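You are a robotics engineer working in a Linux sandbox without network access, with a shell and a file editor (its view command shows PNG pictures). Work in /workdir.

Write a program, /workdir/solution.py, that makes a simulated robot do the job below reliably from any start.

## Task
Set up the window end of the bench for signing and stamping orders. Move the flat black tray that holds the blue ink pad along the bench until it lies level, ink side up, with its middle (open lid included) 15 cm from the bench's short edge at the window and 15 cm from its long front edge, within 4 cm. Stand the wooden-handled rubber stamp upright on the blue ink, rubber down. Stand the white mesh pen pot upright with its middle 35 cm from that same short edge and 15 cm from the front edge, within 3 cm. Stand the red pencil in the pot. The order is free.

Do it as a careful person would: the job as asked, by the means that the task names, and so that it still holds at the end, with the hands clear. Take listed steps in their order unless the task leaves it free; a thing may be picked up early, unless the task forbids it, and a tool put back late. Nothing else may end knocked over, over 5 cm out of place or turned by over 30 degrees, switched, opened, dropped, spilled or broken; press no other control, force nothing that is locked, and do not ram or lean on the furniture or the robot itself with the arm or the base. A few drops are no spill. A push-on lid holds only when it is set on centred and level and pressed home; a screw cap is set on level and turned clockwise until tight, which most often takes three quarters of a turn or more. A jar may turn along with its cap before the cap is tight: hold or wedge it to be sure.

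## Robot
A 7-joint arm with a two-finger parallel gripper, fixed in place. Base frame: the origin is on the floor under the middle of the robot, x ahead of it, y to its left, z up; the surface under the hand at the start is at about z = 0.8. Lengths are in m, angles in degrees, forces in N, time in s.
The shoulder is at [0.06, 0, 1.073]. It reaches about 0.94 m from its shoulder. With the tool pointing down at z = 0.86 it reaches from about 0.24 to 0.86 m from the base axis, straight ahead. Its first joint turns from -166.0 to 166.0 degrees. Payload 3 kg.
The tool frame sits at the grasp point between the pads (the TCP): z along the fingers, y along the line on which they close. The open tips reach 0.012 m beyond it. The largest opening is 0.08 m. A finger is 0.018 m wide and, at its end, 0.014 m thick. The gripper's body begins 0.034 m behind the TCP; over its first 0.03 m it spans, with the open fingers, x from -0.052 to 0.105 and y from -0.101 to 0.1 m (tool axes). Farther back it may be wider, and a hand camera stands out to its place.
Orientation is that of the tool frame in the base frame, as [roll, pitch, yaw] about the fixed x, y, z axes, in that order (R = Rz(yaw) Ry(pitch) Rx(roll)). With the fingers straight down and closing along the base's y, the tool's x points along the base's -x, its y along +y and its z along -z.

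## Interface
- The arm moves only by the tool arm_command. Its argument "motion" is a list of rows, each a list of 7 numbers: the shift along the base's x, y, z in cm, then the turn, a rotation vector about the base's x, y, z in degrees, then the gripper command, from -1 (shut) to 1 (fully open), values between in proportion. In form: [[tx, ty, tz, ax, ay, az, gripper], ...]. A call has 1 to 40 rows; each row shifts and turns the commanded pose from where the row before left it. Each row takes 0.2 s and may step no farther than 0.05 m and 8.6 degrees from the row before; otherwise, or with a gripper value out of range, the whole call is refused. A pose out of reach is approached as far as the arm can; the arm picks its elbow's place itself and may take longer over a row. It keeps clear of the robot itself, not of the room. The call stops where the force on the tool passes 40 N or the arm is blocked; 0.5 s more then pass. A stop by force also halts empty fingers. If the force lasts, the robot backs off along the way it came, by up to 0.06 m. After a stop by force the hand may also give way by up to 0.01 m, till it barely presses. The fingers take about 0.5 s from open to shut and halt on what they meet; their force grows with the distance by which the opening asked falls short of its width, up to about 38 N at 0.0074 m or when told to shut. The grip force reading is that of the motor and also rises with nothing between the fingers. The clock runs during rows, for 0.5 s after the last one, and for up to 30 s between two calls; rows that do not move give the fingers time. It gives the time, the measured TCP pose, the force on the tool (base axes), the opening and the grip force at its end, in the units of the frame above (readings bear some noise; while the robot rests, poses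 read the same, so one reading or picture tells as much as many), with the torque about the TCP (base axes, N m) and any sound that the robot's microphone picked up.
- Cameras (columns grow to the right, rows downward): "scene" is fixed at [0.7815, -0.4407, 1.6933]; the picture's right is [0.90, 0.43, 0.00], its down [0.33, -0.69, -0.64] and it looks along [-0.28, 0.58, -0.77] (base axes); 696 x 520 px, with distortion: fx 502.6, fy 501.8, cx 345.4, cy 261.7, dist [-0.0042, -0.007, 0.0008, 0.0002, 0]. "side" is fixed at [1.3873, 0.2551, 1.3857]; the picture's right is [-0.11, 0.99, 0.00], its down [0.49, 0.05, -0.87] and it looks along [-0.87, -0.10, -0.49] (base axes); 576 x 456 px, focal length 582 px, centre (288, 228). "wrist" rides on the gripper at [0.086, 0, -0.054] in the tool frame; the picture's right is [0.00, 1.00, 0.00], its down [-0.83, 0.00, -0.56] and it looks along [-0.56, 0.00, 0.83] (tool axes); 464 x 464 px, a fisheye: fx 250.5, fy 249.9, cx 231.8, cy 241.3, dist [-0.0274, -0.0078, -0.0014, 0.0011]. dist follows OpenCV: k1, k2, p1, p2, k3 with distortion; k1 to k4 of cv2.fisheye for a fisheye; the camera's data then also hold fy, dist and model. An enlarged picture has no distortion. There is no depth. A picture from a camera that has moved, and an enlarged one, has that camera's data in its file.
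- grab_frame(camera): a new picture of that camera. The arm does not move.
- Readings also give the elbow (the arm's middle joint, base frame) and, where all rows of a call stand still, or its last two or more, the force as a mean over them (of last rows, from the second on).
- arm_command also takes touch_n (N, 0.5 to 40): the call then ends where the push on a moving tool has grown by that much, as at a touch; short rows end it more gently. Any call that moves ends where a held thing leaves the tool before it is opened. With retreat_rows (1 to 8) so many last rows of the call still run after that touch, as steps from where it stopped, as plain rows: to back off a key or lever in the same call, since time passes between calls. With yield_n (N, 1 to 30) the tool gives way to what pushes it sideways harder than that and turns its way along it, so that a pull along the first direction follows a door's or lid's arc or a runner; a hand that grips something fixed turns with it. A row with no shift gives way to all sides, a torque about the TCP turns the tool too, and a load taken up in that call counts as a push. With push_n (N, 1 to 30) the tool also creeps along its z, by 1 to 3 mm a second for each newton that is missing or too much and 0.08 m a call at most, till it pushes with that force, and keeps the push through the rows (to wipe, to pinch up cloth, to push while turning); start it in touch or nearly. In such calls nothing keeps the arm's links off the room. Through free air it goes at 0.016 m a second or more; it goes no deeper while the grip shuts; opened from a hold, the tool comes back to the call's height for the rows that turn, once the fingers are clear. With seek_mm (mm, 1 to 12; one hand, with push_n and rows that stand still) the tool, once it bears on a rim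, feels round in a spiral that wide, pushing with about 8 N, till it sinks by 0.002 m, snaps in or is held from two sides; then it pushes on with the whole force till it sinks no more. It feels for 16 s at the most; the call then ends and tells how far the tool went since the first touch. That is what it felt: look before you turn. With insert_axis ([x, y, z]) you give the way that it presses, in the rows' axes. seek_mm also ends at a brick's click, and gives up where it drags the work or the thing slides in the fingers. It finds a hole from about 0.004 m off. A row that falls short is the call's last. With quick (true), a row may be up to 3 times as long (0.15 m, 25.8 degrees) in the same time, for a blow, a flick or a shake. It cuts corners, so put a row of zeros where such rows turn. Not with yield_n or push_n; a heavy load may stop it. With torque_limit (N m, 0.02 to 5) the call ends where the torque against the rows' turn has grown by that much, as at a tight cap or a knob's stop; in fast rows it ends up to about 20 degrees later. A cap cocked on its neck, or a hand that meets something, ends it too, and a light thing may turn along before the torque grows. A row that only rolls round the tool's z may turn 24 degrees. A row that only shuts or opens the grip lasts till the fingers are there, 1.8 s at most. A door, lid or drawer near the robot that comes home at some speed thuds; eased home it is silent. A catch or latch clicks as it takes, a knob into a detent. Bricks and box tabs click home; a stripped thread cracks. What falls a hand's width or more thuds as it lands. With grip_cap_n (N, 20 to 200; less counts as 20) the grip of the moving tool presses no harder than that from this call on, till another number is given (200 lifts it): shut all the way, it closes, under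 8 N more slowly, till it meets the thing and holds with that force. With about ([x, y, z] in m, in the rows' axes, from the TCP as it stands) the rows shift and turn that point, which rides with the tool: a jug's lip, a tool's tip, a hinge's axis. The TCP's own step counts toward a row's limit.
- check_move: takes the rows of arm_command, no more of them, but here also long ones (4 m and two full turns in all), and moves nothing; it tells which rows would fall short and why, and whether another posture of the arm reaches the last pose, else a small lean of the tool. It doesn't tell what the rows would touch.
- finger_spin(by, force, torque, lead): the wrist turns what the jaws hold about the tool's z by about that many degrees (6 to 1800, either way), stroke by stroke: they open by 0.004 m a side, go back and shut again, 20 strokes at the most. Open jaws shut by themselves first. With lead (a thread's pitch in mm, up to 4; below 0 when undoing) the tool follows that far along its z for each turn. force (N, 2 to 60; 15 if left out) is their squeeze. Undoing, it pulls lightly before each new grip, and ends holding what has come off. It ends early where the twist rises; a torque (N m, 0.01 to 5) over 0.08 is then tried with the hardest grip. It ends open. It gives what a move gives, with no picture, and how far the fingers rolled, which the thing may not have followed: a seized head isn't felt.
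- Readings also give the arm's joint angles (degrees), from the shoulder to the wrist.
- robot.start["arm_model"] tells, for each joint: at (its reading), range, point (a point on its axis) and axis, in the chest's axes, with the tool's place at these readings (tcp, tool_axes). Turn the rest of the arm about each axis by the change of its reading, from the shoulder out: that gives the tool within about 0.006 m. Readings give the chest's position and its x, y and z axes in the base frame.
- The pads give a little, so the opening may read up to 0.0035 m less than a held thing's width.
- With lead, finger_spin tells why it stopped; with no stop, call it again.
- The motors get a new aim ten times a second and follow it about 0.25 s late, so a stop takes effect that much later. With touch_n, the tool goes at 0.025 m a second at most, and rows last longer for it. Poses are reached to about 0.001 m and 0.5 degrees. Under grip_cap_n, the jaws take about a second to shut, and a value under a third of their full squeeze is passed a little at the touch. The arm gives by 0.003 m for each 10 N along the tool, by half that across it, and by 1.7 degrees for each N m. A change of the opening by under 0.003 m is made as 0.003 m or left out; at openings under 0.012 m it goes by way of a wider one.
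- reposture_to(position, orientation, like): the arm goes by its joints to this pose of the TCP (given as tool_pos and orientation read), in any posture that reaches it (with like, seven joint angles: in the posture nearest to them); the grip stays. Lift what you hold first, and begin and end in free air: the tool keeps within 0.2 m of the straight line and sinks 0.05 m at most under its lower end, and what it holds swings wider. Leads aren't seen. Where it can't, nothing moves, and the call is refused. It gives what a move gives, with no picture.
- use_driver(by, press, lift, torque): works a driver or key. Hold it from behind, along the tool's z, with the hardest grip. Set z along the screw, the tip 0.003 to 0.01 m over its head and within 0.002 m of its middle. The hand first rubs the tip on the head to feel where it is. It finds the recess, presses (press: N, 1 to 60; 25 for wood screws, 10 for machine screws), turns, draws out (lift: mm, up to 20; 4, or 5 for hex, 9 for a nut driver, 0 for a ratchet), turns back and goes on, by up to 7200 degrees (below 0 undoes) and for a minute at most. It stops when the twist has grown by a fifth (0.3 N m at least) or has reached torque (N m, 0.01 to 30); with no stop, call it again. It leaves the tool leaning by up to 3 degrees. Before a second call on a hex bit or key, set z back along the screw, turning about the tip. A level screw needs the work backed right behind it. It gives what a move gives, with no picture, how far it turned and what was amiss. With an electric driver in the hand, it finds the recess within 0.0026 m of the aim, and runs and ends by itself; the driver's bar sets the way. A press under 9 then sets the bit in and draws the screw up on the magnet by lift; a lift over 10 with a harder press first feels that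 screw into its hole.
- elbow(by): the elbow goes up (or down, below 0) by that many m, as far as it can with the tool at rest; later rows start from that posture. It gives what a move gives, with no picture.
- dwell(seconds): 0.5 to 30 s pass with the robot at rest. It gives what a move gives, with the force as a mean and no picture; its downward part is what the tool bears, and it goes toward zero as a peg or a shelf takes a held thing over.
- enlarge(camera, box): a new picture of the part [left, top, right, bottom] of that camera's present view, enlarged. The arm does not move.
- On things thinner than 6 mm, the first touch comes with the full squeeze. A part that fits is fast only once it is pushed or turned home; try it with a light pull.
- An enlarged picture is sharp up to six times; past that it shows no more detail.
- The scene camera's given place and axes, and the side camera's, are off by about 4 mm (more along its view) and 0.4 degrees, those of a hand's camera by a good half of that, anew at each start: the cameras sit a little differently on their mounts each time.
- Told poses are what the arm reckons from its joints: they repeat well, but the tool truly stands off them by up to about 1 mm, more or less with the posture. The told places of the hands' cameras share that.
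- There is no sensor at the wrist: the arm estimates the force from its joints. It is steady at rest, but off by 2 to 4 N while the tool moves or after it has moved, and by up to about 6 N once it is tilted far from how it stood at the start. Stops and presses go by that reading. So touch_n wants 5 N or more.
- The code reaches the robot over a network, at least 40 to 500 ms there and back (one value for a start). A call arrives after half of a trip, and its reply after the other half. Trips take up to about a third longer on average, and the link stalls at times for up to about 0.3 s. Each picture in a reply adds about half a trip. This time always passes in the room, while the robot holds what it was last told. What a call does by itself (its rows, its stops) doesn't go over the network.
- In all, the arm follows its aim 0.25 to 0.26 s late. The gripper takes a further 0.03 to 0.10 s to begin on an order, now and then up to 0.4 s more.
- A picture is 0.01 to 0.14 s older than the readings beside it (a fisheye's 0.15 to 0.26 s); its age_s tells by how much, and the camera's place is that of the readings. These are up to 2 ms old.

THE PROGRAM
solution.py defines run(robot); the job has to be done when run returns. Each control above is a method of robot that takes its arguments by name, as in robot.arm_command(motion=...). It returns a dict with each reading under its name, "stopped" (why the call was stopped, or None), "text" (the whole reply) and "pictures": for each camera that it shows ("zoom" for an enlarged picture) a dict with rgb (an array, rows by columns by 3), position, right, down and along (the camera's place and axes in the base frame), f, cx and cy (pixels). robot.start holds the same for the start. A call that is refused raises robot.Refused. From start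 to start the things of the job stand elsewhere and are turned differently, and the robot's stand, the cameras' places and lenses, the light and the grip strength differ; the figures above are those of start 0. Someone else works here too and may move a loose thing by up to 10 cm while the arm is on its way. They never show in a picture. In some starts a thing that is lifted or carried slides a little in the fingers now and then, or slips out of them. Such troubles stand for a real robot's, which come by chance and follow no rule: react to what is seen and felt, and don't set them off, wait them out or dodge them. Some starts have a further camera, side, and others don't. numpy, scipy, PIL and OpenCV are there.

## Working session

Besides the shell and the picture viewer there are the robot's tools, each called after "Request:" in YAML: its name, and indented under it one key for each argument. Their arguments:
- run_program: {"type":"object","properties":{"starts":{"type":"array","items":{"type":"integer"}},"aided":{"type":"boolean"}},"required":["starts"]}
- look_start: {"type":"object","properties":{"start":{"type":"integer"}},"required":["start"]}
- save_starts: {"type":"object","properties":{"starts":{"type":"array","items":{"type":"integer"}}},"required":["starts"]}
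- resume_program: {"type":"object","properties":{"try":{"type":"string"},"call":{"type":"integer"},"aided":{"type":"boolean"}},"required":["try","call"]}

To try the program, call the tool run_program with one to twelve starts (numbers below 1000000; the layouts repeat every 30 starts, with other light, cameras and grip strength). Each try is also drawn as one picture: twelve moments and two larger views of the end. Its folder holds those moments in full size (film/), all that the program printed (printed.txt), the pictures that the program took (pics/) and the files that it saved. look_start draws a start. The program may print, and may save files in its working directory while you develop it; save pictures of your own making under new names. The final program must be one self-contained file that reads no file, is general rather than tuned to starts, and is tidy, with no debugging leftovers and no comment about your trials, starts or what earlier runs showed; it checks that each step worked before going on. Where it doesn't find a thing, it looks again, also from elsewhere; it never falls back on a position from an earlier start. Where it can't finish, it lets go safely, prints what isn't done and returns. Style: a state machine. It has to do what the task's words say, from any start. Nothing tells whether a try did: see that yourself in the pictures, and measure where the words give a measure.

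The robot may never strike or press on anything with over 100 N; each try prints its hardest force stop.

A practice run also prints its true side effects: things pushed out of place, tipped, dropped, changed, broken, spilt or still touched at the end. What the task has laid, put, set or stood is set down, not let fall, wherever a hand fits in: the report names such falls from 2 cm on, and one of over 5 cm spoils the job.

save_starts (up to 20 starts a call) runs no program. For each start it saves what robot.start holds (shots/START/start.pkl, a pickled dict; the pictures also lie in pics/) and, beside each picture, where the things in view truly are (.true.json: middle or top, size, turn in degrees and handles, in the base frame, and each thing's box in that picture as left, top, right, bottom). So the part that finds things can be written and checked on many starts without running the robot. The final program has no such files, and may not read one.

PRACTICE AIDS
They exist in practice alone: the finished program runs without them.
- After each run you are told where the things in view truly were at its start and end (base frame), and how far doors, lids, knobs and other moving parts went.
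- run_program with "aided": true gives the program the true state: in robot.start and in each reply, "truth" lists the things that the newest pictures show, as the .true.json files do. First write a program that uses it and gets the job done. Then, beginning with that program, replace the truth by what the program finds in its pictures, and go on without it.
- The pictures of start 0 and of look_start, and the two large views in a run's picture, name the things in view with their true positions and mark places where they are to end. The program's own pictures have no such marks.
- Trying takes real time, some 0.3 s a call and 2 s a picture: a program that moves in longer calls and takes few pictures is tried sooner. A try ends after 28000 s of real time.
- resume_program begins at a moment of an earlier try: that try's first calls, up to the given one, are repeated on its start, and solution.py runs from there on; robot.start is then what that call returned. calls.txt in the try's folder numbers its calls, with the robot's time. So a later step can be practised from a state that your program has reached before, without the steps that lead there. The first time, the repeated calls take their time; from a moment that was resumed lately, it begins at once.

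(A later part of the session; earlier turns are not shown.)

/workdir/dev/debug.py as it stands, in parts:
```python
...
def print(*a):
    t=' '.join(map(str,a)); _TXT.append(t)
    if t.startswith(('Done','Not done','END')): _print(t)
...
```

```bash
cd /workdir && cat > /tmp/measure.py <<'E'
import numpy as np
# start, bench ref x y yaw, tray, ink, stamp, pot, pencil
T = """
180 .29 .488 -45 .22 .525 .237 .556 .235 .553 .361 .39 .346 .397
181 .29 .559 -45 .22 .6 .245 .574 .249 .576 .361 .459 .348 .467
182 .325 .594 -45 .256 .633 .221 .623 .223 .625 .397 .492 .387 .504
183 .325 .523 -45 .255 .566 .219 .566 .221 .567 .394 .422 .39 .439
184 .6 .14 -90 .578 .218 .56 .249 .561 .252 .578 .021 .578 .037
185 .361 .488 -45 .287 .53 .312 .556 .308 .557 .424 .388 .413 .399
186 .361 .488 -45 .286 .532 .286 .496 .281 .494 .43 .387 .421 .4
187 .36 .559 -45 .292 .599 .257 .59 .26 .59 .437 .453 .428 .466
188 .29 .559 -45 .225 .597 .25 .623 .252 .622 .358 .455 .369 .443
189 .36 .488 -45 .298 .53 .329 .512 .331 .51 .436 .389 .431 .403
190 .29 .488 -45 .225 .525 .251 .5 .249 .505 .372 .382 .367 .397
191 .361 .559 -45 .298 .597 .334 .597 .336 .598 .439 .455 .431 .469
192 .36 .488 -45 .295 .533 .326 .515 .329 .514 .436 .391 .427 .404
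193 .325 .594 -45 .268 .635 .286 .666 .286 .668 .408 .488 .419 .478
194 .325 .523 -45 .257 .563 .222 .554 .22 .553 .394 .42 .385 .432
195 .361 .559 -45 .292 .6 .267 .574 .267 .575 .431 .458 .422 .469
196 .325 .523 -45 .26 .561 .295 .551 .298 .551 .402 .417 .39 .427
197 .325 .523 -45 .257 .563 .226 .545 .226 .543 .401 .422 .386 .423
198 .29 .559 -45 .22 .6 .202 .569 .204 .567 .36 .455 .35 .468
199 .29 .488 -45 .223 .528 .187 .528 .186 .527 .366 .387 .351 .394
200 .29 .488 -45 .221 .529 .252 .511 .251 .513 .362 .388 .349 .398
201 .29 .488 -45 .219 .529 .244 .503 .242 .504 .361 .387 .346 .392
202 .29 .559 -45 .222 .598 .196 .573 .195 .575 .365 .456 .351 .464
203 .325 .523 -45 .25 .563 .282 .581 .282 .58 .392 .423 .384 .436
204 .361 .559 -45 .293 .6 .328 .61 .328 .609 .431 .457 .442 .448
205 .396 .523 -45 .327 .563 .362 .554 .365 .557 .47 .42 .46 .432
206 .36 .488 -45 .293 .526 .328 .517 .327 .519 .434 .382 .446 .372
207 .29 .559 -45 .223 .599 .258 .589 .258 .587 .365 .457 .359 .472
208 .255 .523 -45 .18 .561 .215 .552 .211 .549 .321 .419 .311 .432
209 .255 .523 -45 .186 .564 .222 .564 .223 .561 .326 .422 .309 .421"""
A=np.array([l.split() for l in T.strip().split('\n')],float); out=[]
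for r in A:
    a=np.radians(r[3]); R=np.array([[np.cos(a),-np.sin(a)],[np.sin(a),np.cos(a)]]); o=r[1:3]
    n=np.linalg.norm
    out.append([n(r[4:6]-o-R@[-.08,-.02]),n(r[10:12]-o-R@[.12,-.02]),n(r[8:10]-r[6:8]),n(r[12:14]-r[10:12])])
print('max cm: tray, pot, stamp-ink, pencil-pot',(np.max(out,0)*100).round(1))
E
python /tmp/measure.py; md5sum solution.py dev/final_v5.py runs/075_start209/solution.py
cat runs/07[345]_start*/printed.txt | cut -c1-70 | sed 's/row [0-9]*/row/' | sort | uniq -c; grep -l "left the tool" runs/07[345]_start*/printed.txt | wc -l
python - <<'E'
import glob, cv2, numpy as np
ims=[]
for d in sorted(glob.glob('/workdir/runs/07[345]_start*')):
    im=cv2.imread(sorted(glob.glob(d+'/pics/*_wrist.png'))[-1])[0:330,60:400]; im=cv2.resize(im,(300,290))
    cv2.putText(im,d[-3:],(4,18),0,0.6,(0,255,255),2); ims.append(im)
cv2.imwrite('/workdir/dev/ends.png', np.vstack([np.hstack(ims[i:i+6]) for i in range(0,30,6)]))
E
```

```text
max cm: tray, pot, stamp-ink, pencil-pot [1.4 1.4 0.5 1.7]
ce6d60495869a257abfa6c248e614872  solution.py
ce6d60495869a257abfa6c248e614872  dev/final_v5.py
ce6d60495869a257abfa6c248e614872  runs/075_start209/solution.py
     30 Done.
      2 approach (pencil): it has moved
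      5 approach (pot): it has moved
      3 approach (tray): it has moved
      1 carry (pencil): stopped in row: the held thing left the tool; the c
      5 carry (pencil): stopped in row: the held thing left the tool; the co
      2 carry (pot): it has slid in the fingers
      1 carry (stamp): stopped in row: the held thing left the tool; the com
      1 grasp (pencil): stopped in row: the held thing left the tool; the co
8
```

View /workdir/dev/ends.png

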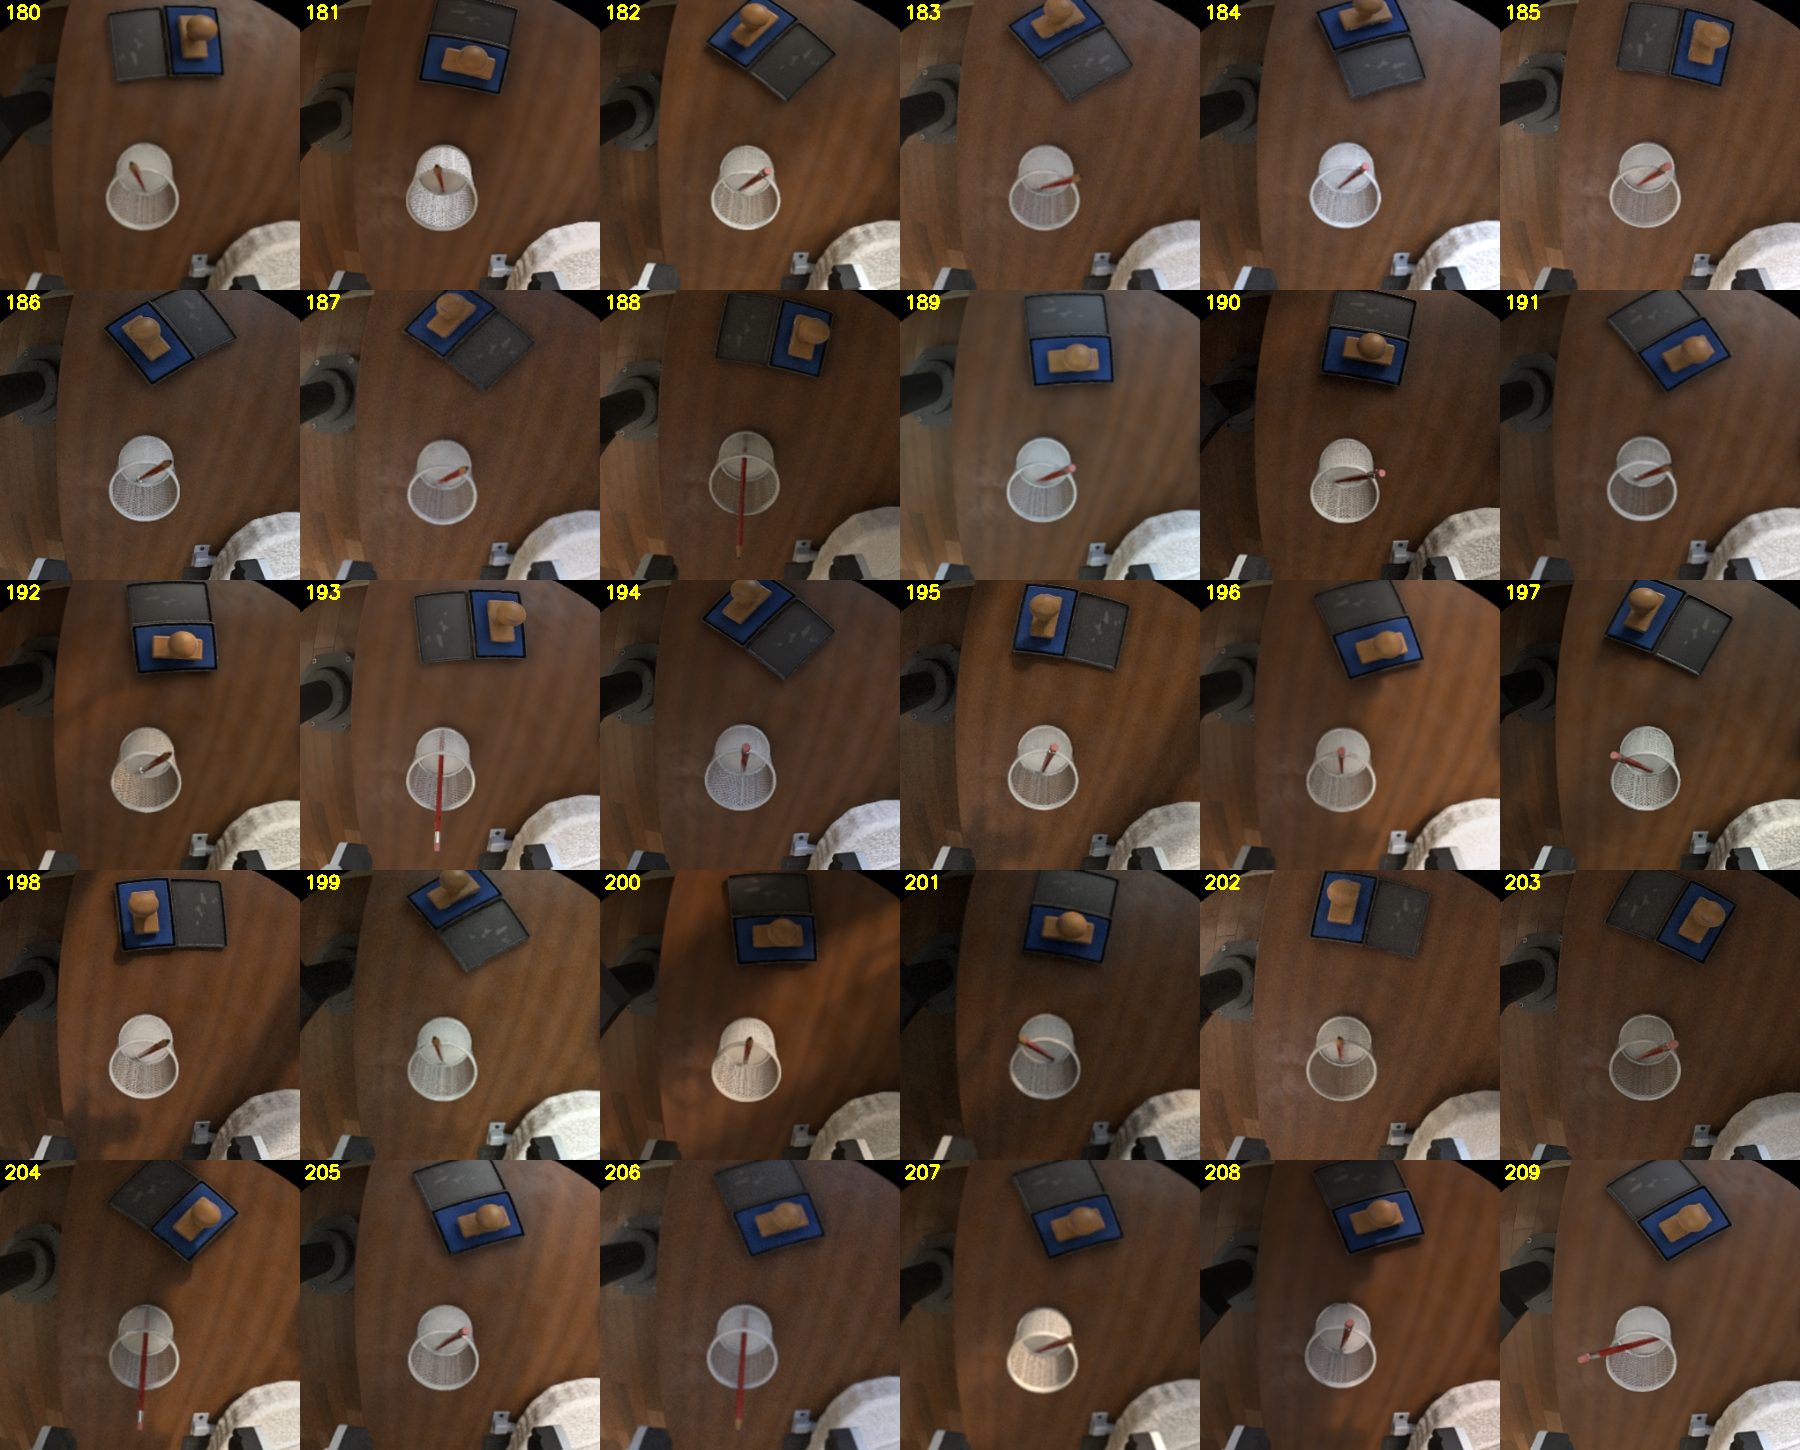

